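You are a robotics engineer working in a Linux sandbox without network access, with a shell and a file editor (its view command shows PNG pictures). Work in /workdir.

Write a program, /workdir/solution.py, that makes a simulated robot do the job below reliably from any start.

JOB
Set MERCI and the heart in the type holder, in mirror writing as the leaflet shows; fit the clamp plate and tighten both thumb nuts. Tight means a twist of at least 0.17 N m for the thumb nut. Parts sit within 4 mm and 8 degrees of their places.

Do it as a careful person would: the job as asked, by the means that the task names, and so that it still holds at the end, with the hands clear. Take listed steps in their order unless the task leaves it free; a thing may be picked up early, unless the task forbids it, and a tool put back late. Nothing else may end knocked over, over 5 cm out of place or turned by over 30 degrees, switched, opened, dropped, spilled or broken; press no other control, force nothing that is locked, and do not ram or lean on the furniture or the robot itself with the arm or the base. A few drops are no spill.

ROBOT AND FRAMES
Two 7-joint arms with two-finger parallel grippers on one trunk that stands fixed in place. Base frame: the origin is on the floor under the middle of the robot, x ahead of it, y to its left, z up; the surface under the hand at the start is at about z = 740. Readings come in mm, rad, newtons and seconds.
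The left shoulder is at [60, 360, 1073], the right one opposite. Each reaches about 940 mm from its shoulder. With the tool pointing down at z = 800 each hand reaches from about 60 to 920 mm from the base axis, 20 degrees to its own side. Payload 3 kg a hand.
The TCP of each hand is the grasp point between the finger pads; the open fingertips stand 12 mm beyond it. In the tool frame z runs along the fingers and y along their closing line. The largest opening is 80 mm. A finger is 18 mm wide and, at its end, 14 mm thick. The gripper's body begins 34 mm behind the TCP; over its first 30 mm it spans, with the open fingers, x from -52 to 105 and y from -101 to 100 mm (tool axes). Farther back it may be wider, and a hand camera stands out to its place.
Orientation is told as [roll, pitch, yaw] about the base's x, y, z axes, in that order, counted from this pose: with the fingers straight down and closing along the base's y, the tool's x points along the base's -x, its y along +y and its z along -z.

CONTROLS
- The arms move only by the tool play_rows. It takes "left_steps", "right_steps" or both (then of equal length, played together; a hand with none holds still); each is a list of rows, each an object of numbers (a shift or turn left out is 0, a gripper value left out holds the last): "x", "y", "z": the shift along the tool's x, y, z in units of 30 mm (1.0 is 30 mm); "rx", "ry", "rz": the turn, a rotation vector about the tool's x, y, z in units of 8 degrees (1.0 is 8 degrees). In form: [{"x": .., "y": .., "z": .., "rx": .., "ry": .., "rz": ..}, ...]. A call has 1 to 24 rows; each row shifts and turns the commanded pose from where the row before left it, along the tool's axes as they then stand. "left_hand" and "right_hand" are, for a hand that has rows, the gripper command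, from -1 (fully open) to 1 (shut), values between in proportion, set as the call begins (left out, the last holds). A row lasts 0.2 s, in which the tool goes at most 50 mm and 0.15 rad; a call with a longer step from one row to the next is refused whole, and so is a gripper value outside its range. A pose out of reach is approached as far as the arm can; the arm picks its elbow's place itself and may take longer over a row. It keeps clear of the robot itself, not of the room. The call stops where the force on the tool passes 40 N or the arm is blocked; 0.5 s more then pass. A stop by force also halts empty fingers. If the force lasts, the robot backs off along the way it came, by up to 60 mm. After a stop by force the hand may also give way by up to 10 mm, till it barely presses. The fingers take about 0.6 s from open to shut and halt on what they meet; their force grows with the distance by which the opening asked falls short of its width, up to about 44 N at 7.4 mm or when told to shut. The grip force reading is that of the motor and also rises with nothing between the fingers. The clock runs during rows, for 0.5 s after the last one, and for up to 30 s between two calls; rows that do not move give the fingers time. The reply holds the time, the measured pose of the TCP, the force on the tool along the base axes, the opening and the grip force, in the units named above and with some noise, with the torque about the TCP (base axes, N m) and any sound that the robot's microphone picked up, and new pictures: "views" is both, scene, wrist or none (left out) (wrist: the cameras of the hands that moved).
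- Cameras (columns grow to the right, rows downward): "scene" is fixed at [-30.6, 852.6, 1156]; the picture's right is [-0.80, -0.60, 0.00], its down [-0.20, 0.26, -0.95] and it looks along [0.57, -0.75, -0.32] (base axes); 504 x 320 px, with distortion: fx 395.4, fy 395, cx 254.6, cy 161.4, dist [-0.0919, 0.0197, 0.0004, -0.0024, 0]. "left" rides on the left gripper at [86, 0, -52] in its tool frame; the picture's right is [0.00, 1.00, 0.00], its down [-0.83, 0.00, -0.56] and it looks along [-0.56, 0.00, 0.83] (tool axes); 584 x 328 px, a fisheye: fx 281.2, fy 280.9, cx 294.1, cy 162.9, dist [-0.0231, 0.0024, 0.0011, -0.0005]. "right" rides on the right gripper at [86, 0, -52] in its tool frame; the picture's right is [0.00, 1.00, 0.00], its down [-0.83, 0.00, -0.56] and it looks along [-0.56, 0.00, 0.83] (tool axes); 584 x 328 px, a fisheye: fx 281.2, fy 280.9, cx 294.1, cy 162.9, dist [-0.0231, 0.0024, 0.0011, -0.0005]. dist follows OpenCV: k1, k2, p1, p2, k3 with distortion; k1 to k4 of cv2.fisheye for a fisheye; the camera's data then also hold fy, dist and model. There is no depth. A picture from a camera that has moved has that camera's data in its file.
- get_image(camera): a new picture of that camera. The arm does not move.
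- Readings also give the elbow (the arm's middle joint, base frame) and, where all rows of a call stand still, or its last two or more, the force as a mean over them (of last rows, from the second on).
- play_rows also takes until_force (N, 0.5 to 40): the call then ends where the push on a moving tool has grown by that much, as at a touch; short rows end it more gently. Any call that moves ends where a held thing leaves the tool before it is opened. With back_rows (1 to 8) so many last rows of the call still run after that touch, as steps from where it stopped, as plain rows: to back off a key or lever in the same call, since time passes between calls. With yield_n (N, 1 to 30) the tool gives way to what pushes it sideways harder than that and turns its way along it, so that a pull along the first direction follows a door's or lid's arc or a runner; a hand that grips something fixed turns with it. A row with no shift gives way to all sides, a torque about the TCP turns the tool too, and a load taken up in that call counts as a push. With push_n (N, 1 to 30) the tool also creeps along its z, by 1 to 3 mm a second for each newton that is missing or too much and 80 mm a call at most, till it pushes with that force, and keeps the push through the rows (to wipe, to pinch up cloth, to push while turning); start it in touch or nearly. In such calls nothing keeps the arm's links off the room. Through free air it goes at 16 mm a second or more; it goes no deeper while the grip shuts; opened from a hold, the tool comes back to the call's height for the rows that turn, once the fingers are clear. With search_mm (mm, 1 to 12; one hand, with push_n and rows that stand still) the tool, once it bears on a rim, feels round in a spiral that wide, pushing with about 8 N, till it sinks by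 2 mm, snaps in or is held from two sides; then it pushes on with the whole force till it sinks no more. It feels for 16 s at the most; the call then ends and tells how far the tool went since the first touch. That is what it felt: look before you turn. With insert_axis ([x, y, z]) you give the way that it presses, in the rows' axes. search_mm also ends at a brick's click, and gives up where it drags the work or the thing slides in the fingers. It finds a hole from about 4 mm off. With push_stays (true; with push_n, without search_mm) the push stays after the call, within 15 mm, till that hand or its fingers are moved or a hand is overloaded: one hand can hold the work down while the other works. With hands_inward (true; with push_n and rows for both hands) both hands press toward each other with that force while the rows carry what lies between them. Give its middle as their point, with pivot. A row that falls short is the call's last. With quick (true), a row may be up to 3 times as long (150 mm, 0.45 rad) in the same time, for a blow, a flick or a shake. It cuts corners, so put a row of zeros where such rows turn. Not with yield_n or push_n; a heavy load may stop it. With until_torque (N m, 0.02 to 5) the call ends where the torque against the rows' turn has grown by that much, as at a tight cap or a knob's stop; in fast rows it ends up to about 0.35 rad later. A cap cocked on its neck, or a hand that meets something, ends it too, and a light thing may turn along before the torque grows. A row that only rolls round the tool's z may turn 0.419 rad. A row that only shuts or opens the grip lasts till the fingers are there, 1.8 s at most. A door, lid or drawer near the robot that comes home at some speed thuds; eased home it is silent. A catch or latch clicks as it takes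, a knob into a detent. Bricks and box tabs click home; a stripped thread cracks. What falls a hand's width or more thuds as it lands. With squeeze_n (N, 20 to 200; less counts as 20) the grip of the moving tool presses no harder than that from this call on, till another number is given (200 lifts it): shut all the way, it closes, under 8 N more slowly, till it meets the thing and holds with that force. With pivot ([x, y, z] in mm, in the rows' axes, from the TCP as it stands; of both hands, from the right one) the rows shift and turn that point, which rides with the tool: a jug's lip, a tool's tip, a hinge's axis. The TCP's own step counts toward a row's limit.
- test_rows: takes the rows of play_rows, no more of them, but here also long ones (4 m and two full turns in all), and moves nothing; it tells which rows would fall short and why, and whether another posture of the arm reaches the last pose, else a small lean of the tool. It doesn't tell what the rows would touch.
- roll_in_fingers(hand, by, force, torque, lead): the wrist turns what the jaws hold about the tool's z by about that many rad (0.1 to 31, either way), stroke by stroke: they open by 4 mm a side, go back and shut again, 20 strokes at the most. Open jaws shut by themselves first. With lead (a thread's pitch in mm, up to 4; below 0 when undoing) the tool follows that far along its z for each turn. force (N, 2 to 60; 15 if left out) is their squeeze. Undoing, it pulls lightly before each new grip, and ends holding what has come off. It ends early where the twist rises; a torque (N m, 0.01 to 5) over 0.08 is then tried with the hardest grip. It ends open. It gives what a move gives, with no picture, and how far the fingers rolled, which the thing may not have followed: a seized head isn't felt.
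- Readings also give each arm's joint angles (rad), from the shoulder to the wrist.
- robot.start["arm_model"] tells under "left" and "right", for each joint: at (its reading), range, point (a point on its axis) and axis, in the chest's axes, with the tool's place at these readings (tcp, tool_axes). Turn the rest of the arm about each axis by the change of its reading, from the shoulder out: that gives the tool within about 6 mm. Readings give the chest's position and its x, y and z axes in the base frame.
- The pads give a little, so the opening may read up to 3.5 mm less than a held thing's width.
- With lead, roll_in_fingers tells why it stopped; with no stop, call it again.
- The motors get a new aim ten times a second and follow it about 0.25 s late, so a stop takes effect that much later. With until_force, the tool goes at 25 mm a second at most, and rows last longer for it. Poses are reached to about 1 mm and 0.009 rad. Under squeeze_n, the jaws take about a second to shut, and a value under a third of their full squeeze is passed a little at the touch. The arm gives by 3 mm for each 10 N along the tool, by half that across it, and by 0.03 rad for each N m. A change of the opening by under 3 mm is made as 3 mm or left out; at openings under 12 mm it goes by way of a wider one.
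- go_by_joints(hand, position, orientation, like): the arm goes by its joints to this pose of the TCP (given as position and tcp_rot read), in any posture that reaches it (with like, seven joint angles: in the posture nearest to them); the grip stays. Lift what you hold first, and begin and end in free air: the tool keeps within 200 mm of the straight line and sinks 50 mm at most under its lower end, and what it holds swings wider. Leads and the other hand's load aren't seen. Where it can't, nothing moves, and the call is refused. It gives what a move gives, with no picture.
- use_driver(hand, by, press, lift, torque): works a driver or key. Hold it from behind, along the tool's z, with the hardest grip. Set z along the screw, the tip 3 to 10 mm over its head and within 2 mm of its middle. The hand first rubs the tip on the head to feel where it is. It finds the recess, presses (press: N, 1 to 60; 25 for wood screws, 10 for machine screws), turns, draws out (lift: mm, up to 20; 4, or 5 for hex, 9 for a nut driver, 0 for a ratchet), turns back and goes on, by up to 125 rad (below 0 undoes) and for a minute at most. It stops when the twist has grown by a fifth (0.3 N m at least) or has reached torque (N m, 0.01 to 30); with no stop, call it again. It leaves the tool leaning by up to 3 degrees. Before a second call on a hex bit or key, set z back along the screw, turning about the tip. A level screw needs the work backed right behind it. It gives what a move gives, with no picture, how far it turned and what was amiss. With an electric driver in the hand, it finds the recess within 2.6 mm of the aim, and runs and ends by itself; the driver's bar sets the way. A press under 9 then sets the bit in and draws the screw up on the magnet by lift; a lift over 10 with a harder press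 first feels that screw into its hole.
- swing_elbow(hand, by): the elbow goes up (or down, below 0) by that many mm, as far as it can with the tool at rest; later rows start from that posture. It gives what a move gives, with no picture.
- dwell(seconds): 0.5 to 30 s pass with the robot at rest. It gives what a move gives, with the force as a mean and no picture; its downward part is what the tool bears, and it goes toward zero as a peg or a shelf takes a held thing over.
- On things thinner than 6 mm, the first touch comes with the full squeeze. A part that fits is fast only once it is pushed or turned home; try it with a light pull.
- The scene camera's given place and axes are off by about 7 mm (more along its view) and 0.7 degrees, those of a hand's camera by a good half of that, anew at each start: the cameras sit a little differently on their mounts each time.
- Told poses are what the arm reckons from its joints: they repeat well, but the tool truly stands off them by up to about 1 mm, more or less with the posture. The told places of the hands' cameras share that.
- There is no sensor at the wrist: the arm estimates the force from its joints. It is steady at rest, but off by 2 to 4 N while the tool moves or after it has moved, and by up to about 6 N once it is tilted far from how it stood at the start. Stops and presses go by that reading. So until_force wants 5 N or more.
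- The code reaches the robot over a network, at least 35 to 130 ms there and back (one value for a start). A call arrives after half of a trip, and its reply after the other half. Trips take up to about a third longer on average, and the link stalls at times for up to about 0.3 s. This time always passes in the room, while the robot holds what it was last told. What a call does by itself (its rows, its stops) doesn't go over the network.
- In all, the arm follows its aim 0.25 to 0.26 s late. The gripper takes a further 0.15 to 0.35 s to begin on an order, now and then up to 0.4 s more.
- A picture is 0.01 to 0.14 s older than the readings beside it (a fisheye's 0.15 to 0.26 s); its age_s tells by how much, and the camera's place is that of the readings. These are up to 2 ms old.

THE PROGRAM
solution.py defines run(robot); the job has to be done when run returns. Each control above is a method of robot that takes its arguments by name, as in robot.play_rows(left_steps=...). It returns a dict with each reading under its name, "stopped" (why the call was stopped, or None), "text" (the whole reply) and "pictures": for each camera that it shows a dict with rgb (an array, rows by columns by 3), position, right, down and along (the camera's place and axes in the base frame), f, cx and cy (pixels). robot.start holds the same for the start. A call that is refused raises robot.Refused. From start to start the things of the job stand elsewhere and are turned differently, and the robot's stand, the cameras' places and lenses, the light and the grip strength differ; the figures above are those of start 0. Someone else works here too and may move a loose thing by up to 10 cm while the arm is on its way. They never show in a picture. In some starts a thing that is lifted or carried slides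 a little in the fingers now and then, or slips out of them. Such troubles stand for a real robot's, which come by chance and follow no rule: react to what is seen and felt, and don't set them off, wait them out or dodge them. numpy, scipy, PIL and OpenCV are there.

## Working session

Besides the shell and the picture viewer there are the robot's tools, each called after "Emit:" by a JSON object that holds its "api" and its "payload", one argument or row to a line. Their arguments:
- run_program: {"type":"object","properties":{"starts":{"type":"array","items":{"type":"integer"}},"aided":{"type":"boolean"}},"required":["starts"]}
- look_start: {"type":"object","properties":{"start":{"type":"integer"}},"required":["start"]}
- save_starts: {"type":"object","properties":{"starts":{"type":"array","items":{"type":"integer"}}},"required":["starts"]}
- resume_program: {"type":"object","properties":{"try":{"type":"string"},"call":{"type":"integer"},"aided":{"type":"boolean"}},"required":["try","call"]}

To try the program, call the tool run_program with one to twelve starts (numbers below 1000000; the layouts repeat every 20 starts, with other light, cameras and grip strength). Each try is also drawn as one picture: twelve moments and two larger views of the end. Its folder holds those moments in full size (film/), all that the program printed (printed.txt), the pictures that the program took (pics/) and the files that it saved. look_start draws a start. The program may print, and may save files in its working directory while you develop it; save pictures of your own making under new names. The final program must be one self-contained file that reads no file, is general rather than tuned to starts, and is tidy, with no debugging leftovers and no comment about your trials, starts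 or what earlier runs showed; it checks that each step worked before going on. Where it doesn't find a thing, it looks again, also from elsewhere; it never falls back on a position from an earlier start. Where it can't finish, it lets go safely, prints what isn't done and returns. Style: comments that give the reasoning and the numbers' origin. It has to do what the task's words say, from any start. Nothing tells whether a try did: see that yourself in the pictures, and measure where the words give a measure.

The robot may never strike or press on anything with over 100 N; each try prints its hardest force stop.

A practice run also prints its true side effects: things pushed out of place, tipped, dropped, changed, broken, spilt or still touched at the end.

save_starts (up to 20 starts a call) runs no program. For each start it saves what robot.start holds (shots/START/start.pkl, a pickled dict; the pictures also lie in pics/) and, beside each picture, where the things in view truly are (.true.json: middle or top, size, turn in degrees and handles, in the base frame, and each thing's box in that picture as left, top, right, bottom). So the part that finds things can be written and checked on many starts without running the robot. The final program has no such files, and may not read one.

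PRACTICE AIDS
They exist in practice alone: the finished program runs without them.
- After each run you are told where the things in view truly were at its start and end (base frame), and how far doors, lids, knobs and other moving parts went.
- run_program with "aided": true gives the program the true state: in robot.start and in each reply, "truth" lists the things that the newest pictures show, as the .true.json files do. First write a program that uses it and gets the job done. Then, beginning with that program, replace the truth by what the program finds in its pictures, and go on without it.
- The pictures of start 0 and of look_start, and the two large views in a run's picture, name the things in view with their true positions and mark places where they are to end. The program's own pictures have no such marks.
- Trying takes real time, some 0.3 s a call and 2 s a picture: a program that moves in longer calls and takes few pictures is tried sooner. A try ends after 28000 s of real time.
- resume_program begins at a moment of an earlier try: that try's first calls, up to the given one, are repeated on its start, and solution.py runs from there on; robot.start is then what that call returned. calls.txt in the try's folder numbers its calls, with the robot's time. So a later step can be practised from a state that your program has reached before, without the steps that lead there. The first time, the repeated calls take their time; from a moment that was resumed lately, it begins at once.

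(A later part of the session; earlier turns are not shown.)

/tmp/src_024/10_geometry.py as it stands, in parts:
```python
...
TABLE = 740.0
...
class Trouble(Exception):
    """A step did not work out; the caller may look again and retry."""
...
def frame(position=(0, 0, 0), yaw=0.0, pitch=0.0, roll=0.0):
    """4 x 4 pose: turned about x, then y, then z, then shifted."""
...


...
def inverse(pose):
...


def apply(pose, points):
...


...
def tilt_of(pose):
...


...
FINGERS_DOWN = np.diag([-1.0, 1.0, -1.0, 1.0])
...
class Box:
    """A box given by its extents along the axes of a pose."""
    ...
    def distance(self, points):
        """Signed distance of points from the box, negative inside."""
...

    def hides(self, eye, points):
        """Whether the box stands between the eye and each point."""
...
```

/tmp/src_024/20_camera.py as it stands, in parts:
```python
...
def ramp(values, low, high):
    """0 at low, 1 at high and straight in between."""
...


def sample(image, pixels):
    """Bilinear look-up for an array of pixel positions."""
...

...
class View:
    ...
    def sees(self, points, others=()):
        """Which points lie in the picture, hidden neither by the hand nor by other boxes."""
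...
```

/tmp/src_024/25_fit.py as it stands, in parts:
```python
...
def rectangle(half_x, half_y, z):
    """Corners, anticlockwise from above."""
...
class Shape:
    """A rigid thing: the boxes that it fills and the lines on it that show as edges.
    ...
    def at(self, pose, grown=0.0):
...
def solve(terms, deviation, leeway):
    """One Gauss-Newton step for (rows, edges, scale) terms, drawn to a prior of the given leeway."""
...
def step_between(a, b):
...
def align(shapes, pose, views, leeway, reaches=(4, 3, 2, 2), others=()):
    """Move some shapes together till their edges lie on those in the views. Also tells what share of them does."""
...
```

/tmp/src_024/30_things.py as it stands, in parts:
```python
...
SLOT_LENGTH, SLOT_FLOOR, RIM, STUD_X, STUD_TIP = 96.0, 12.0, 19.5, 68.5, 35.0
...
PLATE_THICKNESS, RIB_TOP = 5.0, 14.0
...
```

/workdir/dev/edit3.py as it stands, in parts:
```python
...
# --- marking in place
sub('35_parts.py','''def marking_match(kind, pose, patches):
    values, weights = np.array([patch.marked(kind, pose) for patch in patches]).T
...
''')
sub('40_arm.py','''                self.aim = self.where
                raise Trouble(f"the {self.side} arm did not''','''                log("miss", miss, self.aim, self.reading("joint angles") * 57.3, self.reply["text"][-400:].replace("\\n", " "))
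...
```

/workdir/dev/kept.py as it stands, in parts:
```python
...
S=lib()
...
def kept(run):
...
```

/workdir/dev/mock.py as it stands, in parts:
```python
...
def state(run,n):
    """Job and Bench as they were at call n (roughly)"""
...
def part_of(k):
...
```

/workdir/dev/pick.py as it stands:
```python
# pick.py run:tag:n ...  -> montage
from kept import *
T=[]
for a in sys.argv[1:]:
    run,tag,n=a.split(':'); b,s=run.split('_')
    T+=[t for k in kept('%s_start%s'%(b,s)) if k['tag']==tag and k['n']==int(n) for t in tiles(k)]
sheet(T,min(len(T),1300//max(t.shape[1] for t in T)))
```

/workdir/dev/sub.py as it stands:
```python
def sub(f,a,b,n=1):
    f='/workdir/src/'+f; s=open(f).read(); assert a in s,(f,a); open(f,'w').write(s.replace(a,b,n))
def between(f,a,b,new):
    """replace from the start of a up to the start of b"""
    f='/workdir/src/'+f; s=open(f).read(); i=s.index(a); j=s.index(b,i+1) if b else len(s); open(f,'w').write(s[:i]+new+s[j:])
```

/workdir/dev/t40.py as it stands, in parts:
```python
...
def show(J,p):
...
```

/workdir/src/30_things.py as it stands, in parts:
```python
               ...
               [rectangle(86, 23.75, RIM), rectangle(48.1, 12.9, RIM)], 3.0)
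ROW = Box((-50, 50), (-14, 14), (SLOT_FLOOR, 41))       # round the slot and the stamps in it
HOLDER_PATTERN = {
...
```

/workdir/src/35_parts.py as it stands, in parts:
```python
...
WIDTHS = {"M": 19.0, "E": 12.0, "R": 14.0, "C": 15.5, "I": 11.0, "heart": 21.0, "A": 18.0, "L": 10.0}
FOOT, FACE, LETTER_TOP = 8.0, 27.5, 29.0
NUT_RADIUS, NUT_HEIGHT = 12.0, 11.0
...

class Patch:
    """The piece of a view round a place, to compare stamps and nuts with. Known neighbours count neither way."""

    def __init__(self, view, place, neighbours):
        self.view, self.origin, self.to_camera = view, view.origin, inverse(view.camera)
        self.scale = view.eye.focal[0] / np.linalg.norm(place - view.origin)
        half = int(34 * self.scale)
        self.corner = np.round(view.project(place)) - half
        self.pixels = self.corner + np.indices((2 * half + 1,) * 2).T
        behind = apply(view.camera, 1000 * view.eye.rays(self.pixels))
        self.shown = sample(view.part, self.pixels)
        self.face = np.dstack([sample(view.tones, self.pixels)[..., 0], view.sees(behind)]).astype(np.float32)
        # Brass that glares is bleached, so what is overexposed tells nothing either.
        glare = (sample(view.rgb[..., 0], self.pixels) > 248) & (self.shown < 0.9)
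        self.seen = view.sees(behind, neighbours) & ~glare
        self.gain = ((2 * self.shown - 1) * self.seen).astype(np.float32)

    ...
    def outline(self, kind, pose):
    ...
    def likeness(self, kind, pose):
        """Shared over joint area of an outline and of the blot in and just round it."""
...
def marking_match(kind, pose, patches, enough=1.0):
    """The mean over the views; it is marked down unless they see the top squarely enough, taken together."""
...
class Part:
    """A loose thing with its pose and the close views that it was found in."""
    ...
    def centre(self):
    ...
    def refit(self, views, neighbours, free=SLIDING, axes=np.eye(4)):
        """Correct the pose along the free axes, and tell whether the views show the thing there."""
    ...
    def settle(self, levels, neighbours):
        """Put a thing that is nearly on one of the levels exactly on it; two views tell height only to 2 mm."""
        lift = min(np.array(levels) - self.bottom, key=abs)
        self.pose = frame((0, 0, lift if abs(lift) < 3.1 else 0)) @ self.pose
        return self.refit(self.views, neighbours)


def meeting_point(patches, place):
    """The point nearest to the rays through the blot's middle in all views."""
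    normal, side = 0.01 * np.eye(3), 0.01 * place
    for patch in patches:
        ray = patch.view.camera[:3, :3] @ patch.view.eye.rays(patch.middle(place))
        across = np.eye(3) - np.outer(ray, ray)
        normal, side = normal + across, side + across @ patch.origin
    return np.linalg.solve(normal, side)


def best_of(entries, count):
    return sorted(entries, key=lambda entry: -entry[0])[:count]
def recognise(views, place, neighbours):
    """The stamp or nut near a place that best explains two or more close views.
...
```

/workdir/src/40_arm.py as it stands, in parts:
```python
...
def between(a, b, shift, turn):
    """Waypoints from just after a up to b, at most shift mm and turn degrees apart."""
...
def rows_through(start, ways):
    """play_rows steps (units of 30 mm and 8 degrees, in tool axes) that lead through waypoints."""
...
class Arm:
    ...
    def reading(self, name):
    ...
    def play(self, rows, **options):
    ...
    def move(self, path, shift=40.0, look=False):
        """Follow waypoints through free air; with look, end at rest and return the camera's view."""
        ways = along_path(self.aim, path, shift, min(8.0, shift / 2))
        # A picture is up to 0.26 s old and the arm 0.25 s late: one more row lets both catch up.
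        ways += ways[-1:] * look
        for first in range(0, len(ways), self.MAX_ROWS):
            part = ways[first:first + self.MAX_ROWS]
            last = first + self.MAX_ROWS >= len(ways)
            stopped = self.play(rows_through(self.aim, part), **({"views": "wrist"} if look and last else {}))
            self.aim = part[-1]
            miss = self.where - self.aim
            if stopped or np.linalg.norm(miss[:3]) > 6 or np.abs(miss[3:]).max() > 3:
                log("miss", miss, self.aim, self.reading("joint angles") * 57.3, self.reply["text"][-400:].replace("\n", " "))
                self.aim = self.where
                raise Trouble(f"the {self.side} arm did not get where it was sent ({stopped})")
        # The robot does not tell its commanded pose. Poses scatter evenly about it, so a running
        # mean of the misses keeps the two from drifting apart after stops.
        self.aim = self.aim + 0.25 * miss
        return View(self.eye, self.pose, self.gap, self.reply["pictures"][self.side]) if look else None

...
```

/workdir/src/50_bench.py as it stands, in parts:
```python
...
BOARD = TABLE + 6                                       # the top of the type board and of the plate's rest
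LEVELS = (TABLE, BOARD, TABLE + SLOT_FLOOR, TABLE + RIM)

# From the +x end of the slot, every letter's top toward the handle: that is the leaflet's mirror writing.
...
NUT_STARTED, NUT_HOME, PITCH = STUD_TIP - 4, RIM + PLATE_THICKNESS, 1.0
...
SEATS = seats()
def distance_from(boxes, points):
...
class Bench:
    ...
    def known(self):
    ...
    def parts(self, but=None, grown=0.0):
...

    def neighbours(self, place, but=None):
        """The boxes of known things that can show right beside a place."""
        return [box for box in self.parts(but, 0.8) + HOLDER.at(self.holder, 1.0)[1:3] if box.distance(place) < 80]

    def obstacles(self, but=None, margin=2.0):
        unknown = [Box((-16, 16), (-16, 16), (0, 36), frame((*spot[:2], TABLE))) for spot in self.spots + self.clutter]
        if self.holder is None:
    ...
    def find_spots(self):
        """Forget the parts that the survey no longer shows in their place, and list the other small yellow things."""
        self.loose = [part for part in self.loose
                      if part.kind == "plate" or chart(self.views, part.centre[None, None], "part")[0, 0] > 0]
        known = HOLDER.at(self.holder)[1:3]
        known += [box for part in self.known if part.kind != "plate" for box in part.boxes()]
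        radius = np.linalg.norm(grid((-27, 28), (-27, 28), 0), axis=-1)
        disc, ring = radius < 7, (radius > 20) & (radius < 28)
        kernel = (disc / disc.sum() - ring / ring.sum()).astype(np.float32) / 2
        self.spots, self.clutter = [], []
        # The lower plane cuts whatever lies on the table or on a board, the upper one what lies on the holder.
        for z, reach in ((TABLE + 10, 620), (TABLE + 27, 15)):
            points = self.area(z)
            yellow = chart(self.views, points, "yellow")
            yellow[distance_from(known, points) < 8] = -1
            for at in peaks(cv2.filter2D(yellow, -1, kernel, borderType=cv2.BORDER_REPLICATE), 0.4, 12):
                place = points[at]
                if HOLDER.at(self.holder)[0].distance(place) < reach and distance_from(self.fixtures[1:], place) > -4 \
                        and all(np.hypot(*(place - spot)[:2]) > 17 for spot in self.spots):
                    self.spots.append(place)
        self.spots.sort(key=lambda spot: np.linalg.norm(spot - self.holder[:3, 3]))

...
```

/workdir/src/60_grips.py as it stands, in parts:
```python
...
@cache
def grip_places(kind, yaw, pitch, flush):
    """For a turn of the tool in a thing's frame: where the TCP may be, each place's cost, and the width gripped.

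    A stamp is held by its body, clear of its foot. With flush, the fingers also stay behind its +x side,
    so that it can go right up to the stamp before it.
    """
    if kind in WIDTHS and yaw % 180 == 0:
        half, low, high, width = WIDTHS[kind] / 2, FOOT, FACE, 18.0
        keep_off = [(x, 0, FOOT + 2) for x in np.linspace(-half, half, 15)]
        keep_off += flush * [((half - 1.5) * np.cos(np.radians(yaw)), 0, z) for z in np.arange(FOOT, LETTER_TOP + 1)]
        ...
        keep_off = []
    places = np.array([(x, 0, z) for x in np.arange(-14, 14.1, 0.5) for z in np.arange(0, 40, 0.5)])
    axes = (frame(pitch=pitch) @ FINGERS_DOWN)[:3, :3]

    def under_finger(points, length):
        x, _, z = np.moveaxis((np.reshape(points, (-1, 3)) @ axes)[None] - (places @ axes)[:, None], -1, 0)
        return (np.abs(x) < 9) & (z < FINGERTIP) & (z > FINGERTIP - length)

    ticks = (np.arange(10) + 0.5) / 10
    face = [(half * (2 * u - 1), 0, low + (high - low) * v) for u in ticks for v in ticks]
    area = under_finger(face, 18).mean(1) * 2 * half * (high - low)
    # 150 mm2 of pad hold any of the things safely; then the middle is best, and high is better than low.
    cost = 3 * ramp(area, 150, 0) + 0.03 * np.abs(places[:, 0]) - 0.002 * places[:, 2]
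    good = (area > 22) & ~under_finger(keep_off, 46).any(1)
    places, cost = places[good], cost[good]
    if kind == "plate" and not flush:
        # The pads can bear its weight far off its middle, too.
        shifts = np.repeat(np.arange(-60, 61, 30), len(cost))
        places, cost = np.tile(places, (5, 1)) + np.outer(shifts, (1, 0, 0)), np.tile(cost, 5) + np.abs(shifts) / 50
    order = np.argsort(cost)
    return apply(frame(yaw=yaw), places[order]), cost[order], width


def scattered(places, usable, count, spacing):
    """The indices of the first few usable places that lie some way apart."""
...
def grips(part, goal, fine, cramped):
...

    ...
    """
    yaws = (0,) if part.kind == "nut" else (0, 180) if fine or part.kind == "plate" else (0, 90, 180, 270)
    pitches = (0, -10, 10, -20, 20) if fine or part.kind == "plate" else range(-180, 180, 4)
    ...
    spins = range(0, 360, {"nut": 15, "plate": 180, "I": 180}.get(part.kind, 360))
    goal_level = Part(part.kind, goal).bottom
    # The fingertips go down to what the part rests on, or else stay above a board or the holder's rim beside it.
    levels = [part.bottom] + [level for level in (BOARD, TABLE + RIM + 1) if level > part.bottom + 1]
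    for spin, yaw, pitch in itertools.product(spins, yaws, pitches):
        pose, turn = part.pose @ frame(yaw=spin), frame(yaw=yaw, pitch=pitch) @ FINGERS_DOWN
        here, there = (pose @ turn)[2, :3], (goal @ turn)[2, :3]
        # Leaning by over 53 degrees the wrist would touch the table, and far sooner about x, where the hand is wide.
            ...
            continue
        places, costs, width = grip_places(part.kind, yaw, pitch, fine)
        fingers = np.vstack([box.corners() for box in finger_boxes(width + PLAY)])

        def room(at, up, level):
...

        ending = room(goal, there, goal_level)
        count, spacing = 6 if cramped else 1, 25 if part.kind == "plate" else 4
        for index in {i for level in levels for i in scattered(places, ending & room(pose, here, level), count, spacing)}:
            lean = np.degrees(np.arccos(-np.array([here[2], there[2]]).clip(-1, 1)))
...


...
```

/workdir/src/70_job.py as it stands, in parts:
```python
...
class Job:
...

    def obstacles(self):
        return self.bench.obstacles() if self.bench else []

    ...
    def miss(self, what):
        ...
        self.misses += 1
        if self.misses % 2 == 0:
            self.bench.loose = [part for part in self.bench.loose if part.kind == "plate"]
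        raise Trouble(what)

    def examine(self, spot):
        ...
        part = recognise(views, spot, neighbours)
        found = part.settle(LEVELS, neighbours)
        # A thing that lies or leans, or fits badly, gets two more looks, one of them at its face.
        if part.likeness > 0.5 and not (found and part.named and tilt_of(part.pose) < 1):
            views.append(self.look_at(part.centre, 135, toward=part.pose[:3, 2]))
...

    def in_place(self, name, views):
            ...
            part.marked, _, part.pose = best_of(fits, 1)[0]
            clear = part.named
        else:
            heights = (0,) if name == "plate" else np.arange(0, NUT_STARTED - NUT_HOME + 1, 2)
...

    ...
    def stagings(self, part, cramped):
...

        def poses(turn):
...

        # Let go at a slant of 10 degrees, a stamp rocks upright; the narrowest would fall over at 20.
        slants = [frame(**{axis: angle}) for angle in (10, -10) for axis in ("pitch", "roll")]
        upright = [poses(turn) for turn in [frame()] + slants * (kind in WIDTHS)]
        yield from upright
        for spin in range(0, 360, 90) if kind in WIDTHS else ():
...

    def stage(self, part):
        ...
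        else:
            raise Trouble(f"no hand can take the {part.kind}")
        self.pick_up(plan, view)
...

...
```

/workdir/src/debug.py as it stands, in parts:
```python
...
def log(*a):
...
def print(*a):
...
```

```bash
cd /workdir/dev; cat > t41.py <<'EOF'
from mock import *
rows=[]
for run in ('024','025'):
  for k in kept(run):
    if k['tag']!='examine': continue
    V=k['V']; p=S.Part(k['kind'],k['pose'],V); P=[S.Patch(v,p.centre,k['B']) for v in V]
    lik=min(q.likeness(p.kind,p.pose) for q in P); mk=S.marking_match(p.kind,p.pose,P)
    st=[];sn=[]
    for q in P:
        o=q.outline(p.kind,p.pose); s=S.sample(np.maximum(S.ramp(q.view.blue,-0.4,-0.55),q.view.dark),q.pixels)
        st.append((s*o*q.seen).sum()/((o*q.seen).sum()+1)); sn.append((o*q.seen).sum()/(o.sum()+1))
    T=[t for v in V for t in (v.truth or [])]
    d=min([np.linalg.norm(np.array(t['middle'])-p.centre) for t in T if 'middle' in t and ('stamp' in t['name'] or 'nut' in t['name'])]+[99]) if T and 'name' in T[0] else None
    if not rows: print(T[0])
    rows.append((k['run'],k['n'],p.kind,lik,mk,np.mean(st),np.mean(sn),d))
pickle.dump(rows,open('/tmp/ex.pkl','wb'))
true=[r for r in rows if r[7] is not None and r[7]<8]; false=[r for r in rows if r[7] is None or r[7]>=8]
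f=lambda r:'%s %d %s lik %.2f mk %.2f strong %.2f seen %.2f d %.1f'%r
print(len(true),len(false))
for r in sorted(true,key=lambda r:r[5])[:8]: print('T',f(r))
for r in sorted(true,key=lambda r:r[3]+0.3*max(0,r[4]))[:6]: print('t',f(r))
for r in sorted(false,key=lambda r:-r[3]-0.3*max(0,r[4]))[:14]: print('F',f(r))
EOF
python3 t41.py
```

```text
{'name': 'type holder', 'centre': [425.0, 50.0, 757.0], 'size': [172.0, 149.0, 35.0], 'yaw': 175.0, 'tilt': 0, 'foot_top_z': [740.0, 775.0]}
0 284
F 024_start13 50 nut lik 0.94 mk 0.98 strong 0.76 seen 1.00 d 99.0
F 025_start13 50 nut lik 0.92 mk 0.98 strong 0.74 seen 1.00 d 99.0
F 025_start4 69 nut lik 0.92 mk 0.98 strong 0.74 seen 1.00 d 99.0
F 025_start10 533 nut lik 0.92 mk 0.95 strong 0.86 seen 0.97 d 99.0
F 025_start12 91 nut lik 0.91 mk 0.99 strong 0.91 seen 1.00 d 99.0
F 024_start2 58 nut lik 0.91 mk 0.99 strong 0.73 seen 1.00 d 99.0
F 025_start10 73 nut lik 0.91 mk 0.97 strong 0.80 seen 1.00 d 99.0
F 024_start13 63 nut lik 0.92 mk 0.95 strong 0.81 seen 1.00 d 99.0
F 025_start18 54 nut lik 0.90 mk 0.99 strong 0.84 seen 1.00 d 99.0
F 024_start7 89 nut lik 0.91 mk 0.96 strong 0.90 seen 1.00 d 99.0
F 025_start9 82 nut lik 0.91 mk 0.95 strong 0.89 seen 1.00 d 99.0
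F 025_start13 63 nut lik 0.91 mk 0.93 strong 0.85 seen 1.00 d 99.0
F 025_start4 450 nut lik 0.91 mk 0.93 strong 0.91 seen 1.00 d 99.0
F 024_start0 62 nut lik 0.90 mk 0.97 strong 0.58 seen 1.00 d 99.0
```

```bash
cd /workdir/dev; sed -i "s/t\['middle'\]/t['centre']/; s/'middle' in t/'centre' in t/; s/if not rows: print(T\[0\])//" t41.py; python3 t41.py
```

```text
243 41
T 025_start4 521 heart lik 0.00 mk 0.66 strong 0.00 seen 0.08 d 6.1
T 025_start4 667 heart lik 0.00 mk 0.61 strong 0.00 seen 0.03 d 6.4
T 025_start4 781 heart lik 0.00 mk 0.66 strong 0.00 seen 0.10 d 6.7
T 024_start13 331 L lik 0.00 mk 0.52 strong 0.15 seen 0.03 d 4.2
T 024_start2 86 nut lik 0.89 mk 0.97 strong 0.37 seen 0.97 d 0.6
T 024_start1 289 R lik 0.82 mk 0.81 strong 0.48 seen 1.00 d 1.3
T 025_start2 54 E lik 0.72 mk 0.73 strong 0.48 seen 0.98 d 0.8
T 024_start2 50 R lik 0.74 mk 0.85 strong 0.49 seen 1.00 d 1.3
t 024_start13 331 L lik 0.00 mk 0.52 strong 0.15 seen 0.03 d 4.2
t 025_start4 667 heart lik 0.00 mk 0.61 strong 0.00 seen 0.03 d 6.4
t 025_start4 521 heart lik 0.00 mk 0.66 strong 0.00 seen 0.08 d 6.1
t 025_start4 781 heart lik 0.00 mk 0.66 strong 0.00 seen 0.10 d 6.7
t 025_start9 333 A lik 0.74 mk 0.00 strong 0.92 seen 0.96 d 5.8
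t 025_start10 321 I lik 0.55 mk 0.95 strong 0.62 seen 0.48 d 6.3
F 025_start9 434 heart lik 0.65 mk 0.67 strong 0.31 seen 0.62 d 99.0
F 024_start9 302 L lik 0.60 mk 0.61 strong 0.26 seen 0.49 d 99.0
F 025_start9 265 heart lik 0.49 mk 0.62 strong 0.31 seen 0.49 d 99.0
F 025_start14 138 nut lik 0.46 mk 0.64 strong 0.83 seen 0.12 d 99.0
F 025_start4 275 L lik 0.39 mk 0.67 strong 0.30 seen 0.57 d 99.0
F 025_start9 66 nut lik 0.42 mk 0.48 strong 0.37 seen 0.36 d 99.0
F 024_start1 98 L lik 0.41 mk 0.49 strong 0.43 seen 1.00 d 99.0
F 025_start9 391 nut lik 0.41 mk 0.46 strong 0.38 seen 0.36 d 99.0
F 024_start1 140 L lik 0.38 mk 0.49 strong 0.45 seen 1.00 d 99.0
F 024_start9 71 nut lik 0.38 mk 0.49 strong 0.38 seen 0.36 d 99.0
F 025_start4 218 L lik 0.30 mk 0.62 strong 0.30 seen 0.55 d 99.0
F 025_start9 430 heart lik 0.46 mk 0.00 strong 0.84 seen 0.55 d 77.5
F 024_start17 280 heart lik 0.46 mk 0.00 strong 0.99 seen 1.00 d 83.1
F 025_start9 159 nut lik 0.29 mk 0.56 strong 0.15 seen 0.37 d 11.3
```

```bash
cd /workdir; for s in 4 13 10; do grep -B5 -E 'sit right|not where it was|has slid' runs/025_start$s/log.txt | grep -v 'swing\|unwind' | cut -c1-170; done; grep -B1 -h 'sent (None)' runs/025_*/log.txt | cut -c1-200
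```

```text
 229   403 holder 0.91 [0.2 0.0 -0.0 0.0 0.0 0.4]
 232   409 press E 29.00 -0.77 [-0.1 -0.3 8.7] [-0.5 1.4 -0.8]
 234   412 press E 7.50 -0.27 [-0.0 -0.1 -0.3] [-1.1 0.5 0.6]
 238   418 holder 0.93 [0.9 0.1 -0.0 0.0 -0.0 0.1]
 238   418 in place E 0.00 0.60 [-0.6 -0.2 -0.0 0.0 0.0 0.0]
 238   418 PRINT Trying to set the stamp E: the E does not sit right.
--
 305   528 holder 0.89 [0.3 -0.0 -0.0 0.0 0.0 -0.1]
 308   534 press C 29.00 -0.61 [-0.4 -0.4 8.9] [-0.2 0.5 0.2]
 310   537 press C 7.50 -0.21 [-0.4 0.4 -0.2] [-2.0 1.8 4.7]
 314   543 holder 0.90 [3.5 -0.4 -0.0 0.0 -0.0 0.2]
 314   543 in place C 0.00 0.65 [-2.8 0.4 -0.0 0.0 -0.0 -1.6]
 314   543 PRINT Trying to set the stamp C: the C does not sit right.
 330   577 holder 0.92 [-0.4 0.3 -0.0 -0.0 0.0 -0.2]
 333   583 press R 29.00 0.78 [-0.9 0.6 10.3] [-0.4 0.8 -0.6]
 335   586 press R 7.50 -0.62 [-0.6 0.2 -0.6] [-1.0 0.6 0.7]
 339   592 holder 0.92 [1.8 -0.4 -0.0 -0.0 -0.0 0.2]
 339   592 in place R 0.00 0.61 [-0.1 0.7 -0.0 -0.0 -0.0 -1.6]
 339   592 PRINT Trying to set the stamp R: the R does not sit right.
  91   164 examine [250.0 -230.0 750.0] nut True 0.86 0.82 [252.9 -228.3 745.5] 48.83 0.00
  91   164 STEP set the stamp M
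  91   164 plan M {'fine': True} right [281.6 257.8 770.5 229.2 -0.0 -0.0] [378.6 122.9 782.5 18.2 0.0 0.0] [-1.0 0.0 30.5]
  94   171 last look M False 0.00 0.09 [-22.9 -0.1 -0.0 0.0 -0.0 -0.8]
  94   171 PRINT Trying to set the stamp M: the M is not where it was.
--
 313   502 in place I 0.00 0.87 [-3.7 -0.1 0.0 0.0 -0.0 0.8]
 321   518 examine [430.0 142.0 750.0] I True 0.55 0.95 [421.1 136.9 767.0] -160.91 23.01
 321   518 STEP set the stamp I
 321   518 plan I {'fine': True} right [420.7 137.0 778.8 19.1 23.0 -0.8] [433.3 141.1 776.5 198.6 -0.0 -0.0] [-5.0 0.0 24.5]
 324   525 last look I False 0.49 0.62 [0.4 -1.9 0.2 -2.9 -0.1 6.8]
 324   525 PRINT Trying to set the stamp I: the I is not where it was.
--
 368   589 STEP set the stamp I
 368   589 plan I {'fine': True} right [430.0 140.2 776.4 18.2 12.0 -1.8] [433.2 141.3 776.5 18.6 0.0 0.0] [-5.0 0.0 24.5]
 371   596 last look I True 0.56 0.90 [-0.2 0.1 0.0 0.0 0.0 0.0]
 374   600 grip 17.50 18.00 [-0.0 0.2 0.5 0.0 0.1 -0.2]
 376   602 hold I 0.38 [0.7 -0.3 0.0 0.0 0.0 -0.0] 17.50
 376   602 PRINT Trying to set the stamp I: the I has slid in the fingers.
 586   988 miss [-5.1 2.3 3.1 -0.4 -0.4 -0.2] [340.0 -670.0 1120.0 -20.0 0.0 0.0] [-43.3 -26.1 -4.3 137.5 -2.0 68.1 -26.1] 007, -0.356] right_ft_force: [-1.3, 0.8, 1.0] right_moment: [-0.09, -0.05, -0
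 586   988 PRINT Trying to set the stamp R: the right arm did not get where it was sent (None).
--
 287   512 miss [-4.6 2.4 3.1 -0.0 0.4 -0.2] [569.2 246.4 802.4 -60.1 10.0 -0.0] [41.6 65.0 12.1 57.1 -1.1 55.6 107.2] 2, -1.049] right_ft_force: [-1.3, 0.4, 0.5] right_moment: [0.02, -0.1, 0.17] righ
 287   512 PRINT Trying to set the stamp R: the right arm did not get where it was sent (None).
```

```bash
cd /workdir/dev && python3 pick.py 025_4:place:238 025_4:place:314 025_13:place:339 025_10:place:313 025_10:examine:321 025_10:last:324 025_10:last:371 025_10:hold:376 025_4:holder:314
```

```text
(no output)
```

View /workdir/pics/m1.png

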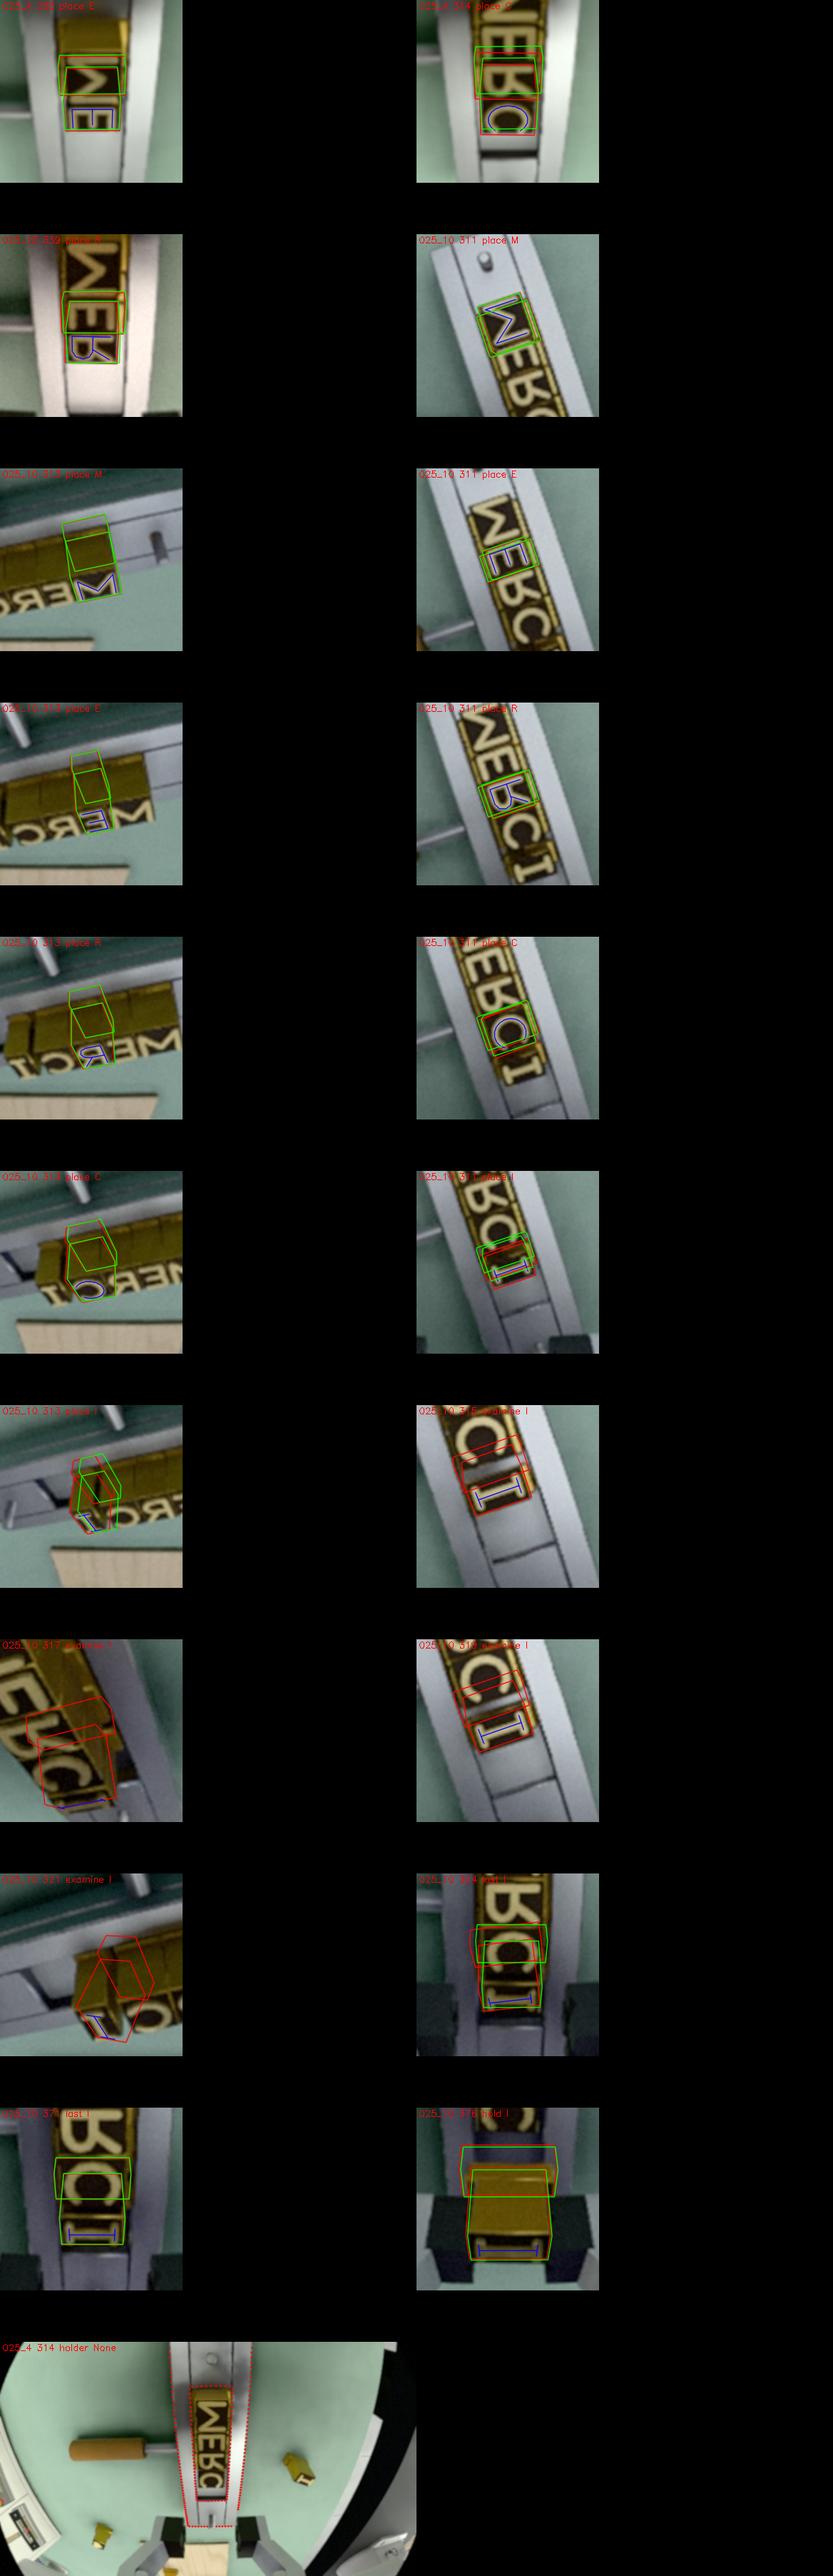

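```bash
cd /workdir && grep -n 'HOLDER' src/[0-9]*.py | cut -c1-170; sed -n 1,40p dev/data.py
```

```text
src/30_things.py:8:HOLDER = Shape([Box((-86, 86), (-23.75, 23.75), (0, RIM)), Box((-4, 4), (23, 55), (6, 14)), Box((-10, 10), (50, 126), (0, 20))]
src/30_things.py:12:HOLDER_PATTERN = {
src/50_bench.py:83:        return [box for box in self.parts(but, 0.8) + HOLDER.at(self.holder, 1.0)[1:3] if box.distance(place) < 80]
src/50_bench.py:89:        return self.fixtures + self.ribs + HOLDER.at(self.holder, margin) + self.parts(but, margin) + unknown + [
src/50_bench.py:98:        pose, share = align([HOLDER] + plated * [plate], self.holder @ frame((shift, 0, 0)), views, ON_LEVEL, (12, 8, 5, 3, 2), hidden)
src/50_bench.py:101:            pose, _ = align([HOLDER], pose, views, ON_LEVEL * (0.003, 1, 1, 1, 1, 1), (3, 2), hidden + plate.at(pose, 0.8))
src/50_bench.py:108:                  for score, pose in match(self.views, points, HOLDER_PATTERN, range(0, 360, 5))]
src/50_bench.py:121:        known = HOLDER.at(self.holder)[1:3]
src/50_bench.py:134:                if HOLDER.at(self.holder)[0].distance(place) < reach and distance_from(self.fixtures[1:], place) > -4 \
src/60_grips.py:121:        low = low[(low[:, 2] < TABLE + 33) & (HOLDER.at(bench.holder)[0].distance(low) > 30)]
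src/70_job.py:349:            if part.kind != kind and distance_from(HOLDER.at(bench.holder)[:1], part.centre) < 16 and part.bottom > BOARD + 3:
import pickle,glob,sys,numpy as np,cv2
np.set_printoptions(suppress=True,linewidth=200,precision=2)
RUNS={int(f.split('start')[1].split('/')[0]):f for f in ['/workdir/runs/006_start0/data.pkl']+sorted(glob.glob('/workdir/runs/014_*/data.pkl'))}
def load(s): return pickle.load(open(RUNS[s],'rb'))
def sheet(T,cols,f='/workdir/pics/m1.png'):
    h=max(i.shape[0] for i in T); w=max(i.shape[1] for i in T); rows=(len(T)+cols-1)//cols
    M=np.zeros((rows*h,cols*w,3),np.uint8)
    for k,i in enumerate(T): M[k//cols*h:k//cols*h+i.shape[0],k%cols*w:k%cols*w+i.shape[1]]=i if i.ndim==3 else i[...,None]
    cv2.imwrite(f,M)
def bgr(l): return np.ascontiguousarray(l['reply']['pictures'][l['side']]['rgb'][:,:,::-1])
def label(im,t): cv2.putText(im,t,(3,12),0,0.42,(0,0,255)); return im
def lib(files=('10_geometry','20_camera','25_fit','30_things','35_parts','40_arm','50_bench','60_grips','70_job')):
    import types,os
    m=types.ModuleType('sol')
    for f in files:
        p='/workdir/src/%s.py'%f
        if os.path.exists(p): exec(compile(open(p).read(),p,'exec'),m.__dict__)
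    return m
def tool_of(S,r,side):
    roll,pitch,yaw=np.degrees(r[side+'_tcp_rot']); return S.tool_frame(np.r_[r[side+'_position'],yaw,pitch,roll])
def views_of(S,d):
    eyes={s:S.Eye(tool_of(S,d['start'],s),d['start']['pictures'][s]) for s in ('left','right')}
    V=[]
    for l in d['log']:
        s=l['side']; r=l['reply']
        v=S.View(eyes[s],tool_of(S,r,s),r[s+'_finger_gap'],r['pictures'][s]); v.name=l['name']; v.side=s; v.truth=r.get('truth',[]); V.append(v)
    return eyes,V
def draw(S,v,items,k=2,crop=None,gamma=0.8):
    im=(255*(v.rgb[:,:,::-1]/255.)**gamma).astype(np.uint8); o=np.zeros(2)
    if crop is not None:
        c,h=crop; c=np.round(v.project(np.array(c,float))).astype(int); o=c-h
        im=cv2.copyMakeBorder(im,400,400,400,400,0)[max(0,400+o[1]):,max(0,400+o[0]):][:2*h,:2*h]
    im=cv2.resize(im,None,fx=k,fy=k,interpolation=cv2.INTER_CUBIC)
    for shape,pose,*col in items:
        P=S.apply(pose,shape.points)
        if shape.boxes: P=P[v.sees(P,shape.at(pose,-0.2))]
        for p in (v.project(P)-o+0.5)*k-0.5:
            if np.abs(p).max()<5000: cv2.circle(im,(int(p[0]*16),int(p[1]*16)),12,col[0] if col else (0,0,255),-1,cv2.LINE_AA,4)
    return im
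def ready(S,s):
```

```bash
cd /workdir && cat > dev/edit5.py <<'EOF'
from sub import *
between('30_things.py','HOLDER = Shape(','ROW = Box','''HEAD = Box((-86, 86), (-23.75, 23.75), (0, RIM))        # its steel body as a whole
HANDLE = [Box((-4, 4), (23, 55), (6, 14)), Box((-10, 10), (50, 126), (0, 20))]
HOLDER = Shape([Box((-86, 86), (-23.75, 23.75), (0, SLOT_FLOOR)), *HANDLE]
               + [Box((-86, 86), y, (0, RIM)) for y in ((-23.75, -12.9), (12.9, 23.75))]
               + [Box(x, (-23.75, 23.75), (0, RIM)) for x in ((-86, -48.1), (48.1, 86))]
               + [Box((x - 3, x + 3), (-3, 3), (RIM, STUD_TIP)) for x in (-STUD_X, STUD_X)],
               [rectangle(86, 23.75, RIM), rectangle(48.1, 12.9, RIM), rectangle(48.1, 12.9, SLOT_FLOOR)], 3.0)
''')
between('50_bench.py','    def neighbours(','    def obstacles(','''    def neighbours(self, place, but=None):
        """The boxes of known things that can show right beside a place."""
        boxes = self.parts(but, 0.8) + [box.at(self.holder, 1.0) for box in HANDLE] + [Steel(HEAD, self.holder)]
        return [box for box in boxes if box.distance(place) < 80]

''')
sub('50_bench.py','''        known = HOLDER.at(self.holder)[1:3]
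        known +=''','''        head, known = HEAD.at(self.holder), [box.at(self.holder) for box in HANDLE]
        known +=''')
sub('50_bench.py','for z, reach in ((TABLE + 10, 620), (TABLE + 27, 15)):','for z, nearest, farthest in ((TABLE + 10, 0, 620), (TABLE + 27, 0, 15)):')
sub('50_bench.py','for z, nearest, farthest in ((TABLE + 10, 0, 620), (TABLE + 27, 0, 15)):','for z, reach in ((TABLE + 10, 620), (TABLE + 27, 15)):')
sub('50_bench.py','if HOLDER.at(self.holder)[0].distance(place) < reach and','if 0 < head.distance(place) < reach and')
sub('60_grips.py','HOLDER.at(bench.holder)[0].distance(low)','HEAD.at(bench.holder).distance(low)')
sub('70_job.py','distance_from(HOLDER.at(bench.holder)[:1], part.centre) < 16','HEAD.at(bench.holder).distance(part.centre) < 16')
sub('35_parts.py','''class Patch:
''','''class Steel(Box):
    """A neighbour that can't be taken for a stamp, except where it mirrors something as black as a stamp's face."""

    def __init__(self, box, pose):
        super().__init__(*np.c_[box.low, box.high], pose)


class Patch:
''')
sub('35_parts.py','''        self.seen = view.sees(behind, neighbours) & ~glare
''','''        self.seen = view.sees(behind) & ~glare
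        black = self.shown > sample(view.yellow, self.pixels) + 0.2
        for box in neighbours:
            self.seen &= ~(box.hides(view.origin, behind) & (black if isinstance(box, Steel) else True))
''')
sub('35_parts.py','''    return np.linalg.solve(normal, side)


def best_of''','''    x, y, z = np.linalg.solve(normal, side)
    return np.array([x, y, np.clip(z, TABLE + 5, TABLE + 55)])


def best_of''')
sub('35_parts.py','''        return self.refit(self.views, neighbours)
''','''        return self.refit(self.views, neighbours) and self.bottom > TABLE - 1
''')
between('60_grips.py','@cache\ndef grip_places','    def under_finger','''@cache
def sides(kind):
    """The pairs of faces to hold a thing by: (a frame between them, their half sizes along its x and z, their distance).

    The first two are the front and the back, for either way round of the hand.
    """
    if kind not in WIDTHS:
        height, width = (NUT_HEIGHT, 2 * NUT_RADIUS) if kind == "nut" else (PLATE_THICKNESS, 40.0)
        return [(frame((0, 0, height / 2), yaw), 4, height / 2, width) for yaw in (0, 180)]
    half = WIDTHS[kind] / 2
    return [(frame((0, 0, (FOOT + FACE) / 2), yaw), half, (FACE - FOOT) / 2, 18.0) for yaw in (0, 180)] \\
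        + [(frame((0, 0, FACE / 2), yaw), 9, FACE / 2, 2 * half) for yaw in (90, 270)] \\
        + [(frame((0, 0, LETTER_TOP / 2), roll=roll), half, 7, LETTER_TOP) for roll in (90, -90)]


@cache
def grip_places(kind, side, pitch, flush):
    """Where on a thing the TCP may be for one of its sides and a pitch of the tool, and each place's cost.

    By its front and back a stamp is held clear of its foot. With flush, the fingers also stay behind its
    +x side, so that it can go right up to the stamp before it.
    """
    middle, half_x, half_z, _ = sides(kind)[side]
    keep_off = []
    if kind in WIDTHS and side < 2:
        keep_off = [(x, 0, FOOT + 2) for x in np.linspace(-half_x, half_x, 15)]
        keep_off += flush * [(half_x - 1.5, 0, z) for z in np.arange(FOOT, LETTER_TOP + 1)]
    keep_off = apply(inverse(middle), np.reshape(keep_off, (-1, 3)))
    places = np.array([(x, 0, z) for x in np.arange(-20, 20.1, 0.5) for z in np.arange(-22, 22.1, 0.5)])
    axes = (frame(pitch=pitch) @ FINGERS_DOWN)[:3, :3]

''')
sub('60_grips.py','(np.reshape(points, (-1, 3)) @ axes)[None]','(points @ axes)[None]')
between('60_grips.py','    ticks = (np.arange(10)','    # 150 mm2','''    ticks = np.linspace(-0.9, 0.9, 10)
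    area = under_finger(np.array([(half_x * u, 0, half_z * v) for u in ticks for v in ticks]), 18).mean(1) * 4 * half_x * half_z
''')
sub('60_grips.py','return apply(frame(yaw=yaw), places[order]), cost[order], width','return apply(middle, places[order]), cost[order]')
between('60_grips.py','    yaws = (0,) if part.kind','    goal_level','''    kind = part.kind
    count = 1 if kind == "nut" else 2 if fine else len(sides(kind))
    pitches = (0, -10, 10, -20, 20) if fine or kind == "plate" else range(-180, 180, 4)
    # A nut is the same at every turn and upside down, the plate and the I are after half a turn.
    spins = [frame(yaw=yaw) for yaw in range(0, 360, {"nut": 15, "plate": 180, "I": 180}.get(kind, 360))]
    spins += [spin @ frame((0, 0, NUT_HEIGHT), roll=180) for spin in spins if kind == "nut"]
''')
sub('60_grips.py','goal_level = Part(part.kind, goal).bottom','goal_level = Part(kind, goal).bottom')
between('60_grips.py','    for spin, yaw, pitch in itertools','        here, there','''    for spin, side, pitch in itertools.product(spins, range(count), pitches):
        middle, _, _, width = sides(kind)[side]
        pose, turn = part.pose @ spin, frame(-middle[:3, 3]) @ middle @ frame(pitch=pitch) @ FINGERS_DOWN
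''')
sub('60_grips.py','places, costs, width = grip_places(part.kind, yaw, pitch, fine)','places, costs = grip_places(kind, side, pitch, fine)')
sub('60_grips.py','''        count, spacing = 6 if cramped else 1, 25 if part.kind == "plate" else 4
        for index in {i for level in levels for i in scattered(places, ending & room(pose, here, level), count, spacing)}:''','''        tries, spacing = 6 if cramped else 1, 25 if kind == "plate" else 4
        for index in {i for level in levels for i in scattered(places, ending & room(pose, here, level), tries, spacing)}:''')
# --- lagging arm
between('40_arm.py','            last = first + self.MAX_ROWS','        # The robot does not tell','''            views = "wrist" if look and first + self.MAX_ROWS >= len(ways) else "none"
            # After fast rows the arm may still lag by some mm; then it gets one more.
            for part in (part, part[-1:]):
                stopped = self.play(rows_through(self.aim, part), views=views)
                self.aim = part[-1]
                miss = self.where - self.aim
                if stopped or np.linalg.norm(miss[:3]) < 3:
                    break
            if stopped or np.linalg.norm(miss[:3]) > 6 or np.abs(miss[3:]).max() > 3:
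                log("miss", stopped, miss, self.aim, self.reading("joint angles") * 57.3)
                self.aim = self.where
                raise Trouble(f"the {self.side} arm did not get where it was sent ({stopped})")
''')
# --- job
sub('70_job.py','''            self.bench.loose = [part for part in self.bench.loose if part.kind == "plate"]
''','''            self.bench.loose = []
''')
sub('70_job.py','''            raise Trouble(f"no hand can take the {part.kind}")''','''            self.miss(f"no hand can take the {part.kind}")''')
sub('70_job.py','if part.likeness > 0.5 and not (found','if part.likeness > 0.5 and part.centre[2] > TABLE and not (found')
sub('70_job.py','''            clear = part.named
''','''            # Right beside the bright steel a letter matches less well, down to 0.6; in a single view it is known.
            clear = part.named or len(views) == 1 and part.marked > 0.45
''')
EOF
cd dev && python3 edit5.py && cd .. && ./build.sh && cd dev && python3 t40.py && cat > t42.py <<'EOF'
from t40 import *
J,B,K=state('025_start4',590)
for n in list(S.WORD)+['plate','nut 1']: B.fitted[n]=S.Part(n.split()[0],B.holder@S.SEATS[n])
p=part_of([k for k in K if k['tag']=='examine' and k['n']==590][0]); B.loose=[p]
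show(J,p)
for run,n,fit in (('025_start9',333,'M'),('025_start9',387,'M'),('025_start9',430,'M'),('025_start10',321,'MERC'),('025_start10',368,'MERC'),('024_start13',250,'MER')):
    J,B,K=state(run,n)
    for m in fit: B.fitted[m]=S.Part(m,B.holder@S.SEATS[m])
    k=[k for k in K if k['tag']=='examine'][-1]; spot=k['ref'][:3,3]; nb=B.neighbours(spot)
    p=S.recognise(k['V'],spot,nb); f=p.settle(S.LEVELS,nb)
    t=[t for v in k['V'] for t in v.truth if 'stamp' in t['name']]; t=min(t,key=lambda t:np.linalg.norm(t['centre']-p.centre))
    print(run,n,len(k['V']),p.kind,f,'%.2f %.2f'%(p.likeness,p.marked),p.centre,'tilt %.0f'%S.tilt_of(p.pose),t['name'],t['centre'],t['tilt'])
EOF
python3 t42.py
```

```text
2038 solution.py
[[  0.3  -0.2 -10.    5.9]
 [  3.2   9.5  -0.1   0.4]
 [  9.5  -3.2   0.3  21.6]
 [  0.    0.    0.    1. ]] 752.0
False 5 left [489.4 113.7 774.8 -85.8   0.9   1.8] [ 386.3   11.6  758.  -150.   -18.     0. ] [12.  -4.5 14.5] 29.0 gap 2.0 13s
0
0
0
446
   3.7 15 4.12 [489.7 108.5 777.8 -84.5  36.9   2.3] [16.5 -0.5 14.5] 29.0
   3.5 15 3.87 [489.2 115.3 778.  -86.3 -15.1   1.9] [14.5 -7.  14.5] 29.0
   3.4 15 4.2 [488.9 119.2 777.2  93.4  23.1  -2. ] [ 12.5 -10.5  14.5] 29.0
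66
   4.6 15 4.34 [488.8 121.3 777.4  92.2  47.1  -2.7] [ 12.  -12.5  14.5] 29.0
   4.2 15 4.32 [488.8 120.2 777.6  92.7  39.1  -2.3] [ 12.5 -11.5  14.5] 29.0
   3.4 15 4.27 [488.9 119.2 777.2 -86.6 -23.1   2. ] [ 12.5 -10.5  14.5] 29.0
[[  0.3  -0.2 -10.    5.9]
 [  3.2   9.5  -0.1   0.4]
 [  9.5  -3.2   0.3  21.6]
 [  0.    0.    0.    1. ]] 752.0
False none 1s
True none 1s
025_start9 333 4 C True 0.83 0.00 [489.  114.1 757.6] tilt 92 letter e stamp [489.0, 114.0, 762.0] 93
025_start9 387 4 E True 0.83 0.78 [487.7 113.3 761.4] tilt 91 letter e stamp [489.0, 114.0, 762.0] 93
025_start9 430 2 heart True 0.91 0.00 [488.2 113.7 759.1] tilt 93 letter e stamp [489.0, 114.0, 762.0] 93
025_start10 321 4 I True 0.80 0.79 [426.4 139.1 765.8] tilt 0 letter i stamp [427.0, 139.0, 766.0] 0
025_start10 368 4 I True 0.74 0.81 [426.4 139.  765.8] tilt 0 letter i stamp [427.0, 139.0, 766.0] 0
024_start13 250 4 C True 0.81 0.89 [405.2  31.5 765.9] tilt 71 letter c stamp [406.0, 32.0, 766.0] 73
```

```bash
cd /workdir && cat > dev/edit6.py <<'EOF'
from sub import *
between('70_job.py','        # Let go at a slant','        yield from upright','''        # Let go at a slant, a thing rocks upright; the narrowest stamp would fall over at 20 degrees, a nut at 65.
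        slant = 35 if kind == "nut" else 10
        slants = [frame(**{axis: angle}) for angle in (slant, -slant) for axis in ("pitch", "roll") if kind != "plate"]
        upright = [poses(turn) for turn in [frame()] + slants]
''')
sub('50_bench.py','''LEVELS = (TABLE, BOARD, TABLE + SLOT_FLOOR, TABLE + RIM)
''','')
sub('50_bench.py','''    def neighbours(self''','''    def levels(self, place):
        """The heights that a stamp or nut may rest on at a place."""
        on_holder = HEAD.at(self.holder).distance(np.r_[place[:2], TABLE + 1]) < 0
        return TABLE + np.array([SLOT_FLOOR, RIM, NUT_HOME]) if on_holder else np.array([TABLE, BOARD])

    def neighbours(self''')
sub('70_job.py','part.settle(LEVELS, neighbours)','part.settle(bench.levels(part.centre), neighbours)',2)
EOF
cd dev && python3 edit6.py && cd .. && ./build.sh && cd dev && sed -i 's/S.LEVELS/B.levels(p.centre)/' t42.py && python3 t42.py | tail -7; cat > t43.py <<'EOF'
from mock import *
import sys
rng=np.random.default_rng(0)
def truth_holder(v):
    t=[t for t in v.truth or [] if t['name']=='type holder']
    return S.frame((*t[0]['centre'][:2],740),t[0]['yaw'])@S.frame((0,-50.7,0)) if t else None
old=S.Shape([S.HEAD,*S.HANDLE]+S.HOLDER.boxes[-2:],[S.rectangle(86,23.75,S.RIM),S.rectangle(48.1,12.9,S.RIM)],3.0)
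E={'old':[],'new':[]}
for run in ('025',):
  K=kept(run)
  for i,k in enumerate(K):
    if k['tag']!='holder' or len(k['views'])!=1: continue
    V=k['V']; T=truth_holder(V[0])
    if T is None: continue
    th=V[0].truth; 
    if any(t['name']=='clamp plate' and np.linalg.norm(np.array(t['centre'])[:2]-T[:2,3])<70 for t in th): continue
    hid=[S.Box((-t['size'][0]/2-1,t['size'][0]/2+1),(-12,12),(-14.5,14.5),S.frame(t['centre'],t['yaw'])) for t in th if 'stamp' in t['name']]
    p0=T@S.frame((rng.uniform(-2,2),rng.uniform(-1,1),0),rng.uniform(-.5,.5))
    for name,sh in (('old',old),('new',S.HOLDER)):
        p,s=S.align([sh],p0,V,S.ON_LEVEL,(12,8,5,3,2),hid); E[name].append([*S.step_between(T,p)[[0,1,5]]*[1,1,57.3],s])
for n,e in E.items():
    e=np.array(e); print(n,len(e),'mean',e.mean(0).round(2).tolist(),'sd',e.std(0).round(2).tolist(),'max',np.abs(e).max(0).round(2).tolist(),'min share %.2f'%e[:,3].min(),np.sort(np.abs(e[:,0]))[-8:])
EOF
python3 t43.py
```

```text
2043 solution.py
False 1 left [ 345.7  115.5  761.5 -100.1   22.    -0. ] [ 514.3  -56.3  758.5 -120.   -33.     0. ] [-9.5  0.   7.5] 24.0 gap 4.5 2s
025_start9 333 4 C True 0.89 0.00 [488.6 114.1 759.1] tilt 92 letter e stamp [489.0, 114.0, 762.0] 93
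025_start9 387 4 E True 0.83 0.78 [487.7 113.3 761.4] tilt 91 letter e stamp [489.0, 114.0, 762.0] 93
025_start9 430 2 heart True 0.93 0.00 [488.2 113.9 757.4] tilt 93 letter e stamp [489.0, 114.0, 762.0] 93
025_start10 321 4 I True 0.80 0.79 [426.4 139.1 765.8] tilt 0 letter i stamp [427.0, 139.0, 766.0] 0
025_start10 368 4 I True 0.74 0.81 [426.4 139.  765.8] tilt 0 letter i stamp [427.0, 139.0, 766.0] 0
024_start13 250 4 C True 0.81 0.89 [405.2  31.5 765.9] tilt 71 letter c stamp [406.0, 32.0, 766.0] 73
old 89 mean [0.08, 0.34, 0.01, 0.89] sd [0.88, 0.53, 0.33, 0.06] max [2.31, 1.47, 1.02, 0.99] min share 0.75 [1.7 1.8 1.8 1.9 1.9 1.9 2.  2.3]
new 89 mean [-0.06, 0.32, 0.03, 0.85] sd [1.04, 0.54, 0.33, 0.06] max [5.82, 1.55, 0.99, 0.98] min share 0.72 [1.6 1.7 1.7 1.8 1.8 2.  2.3 5.8]
```

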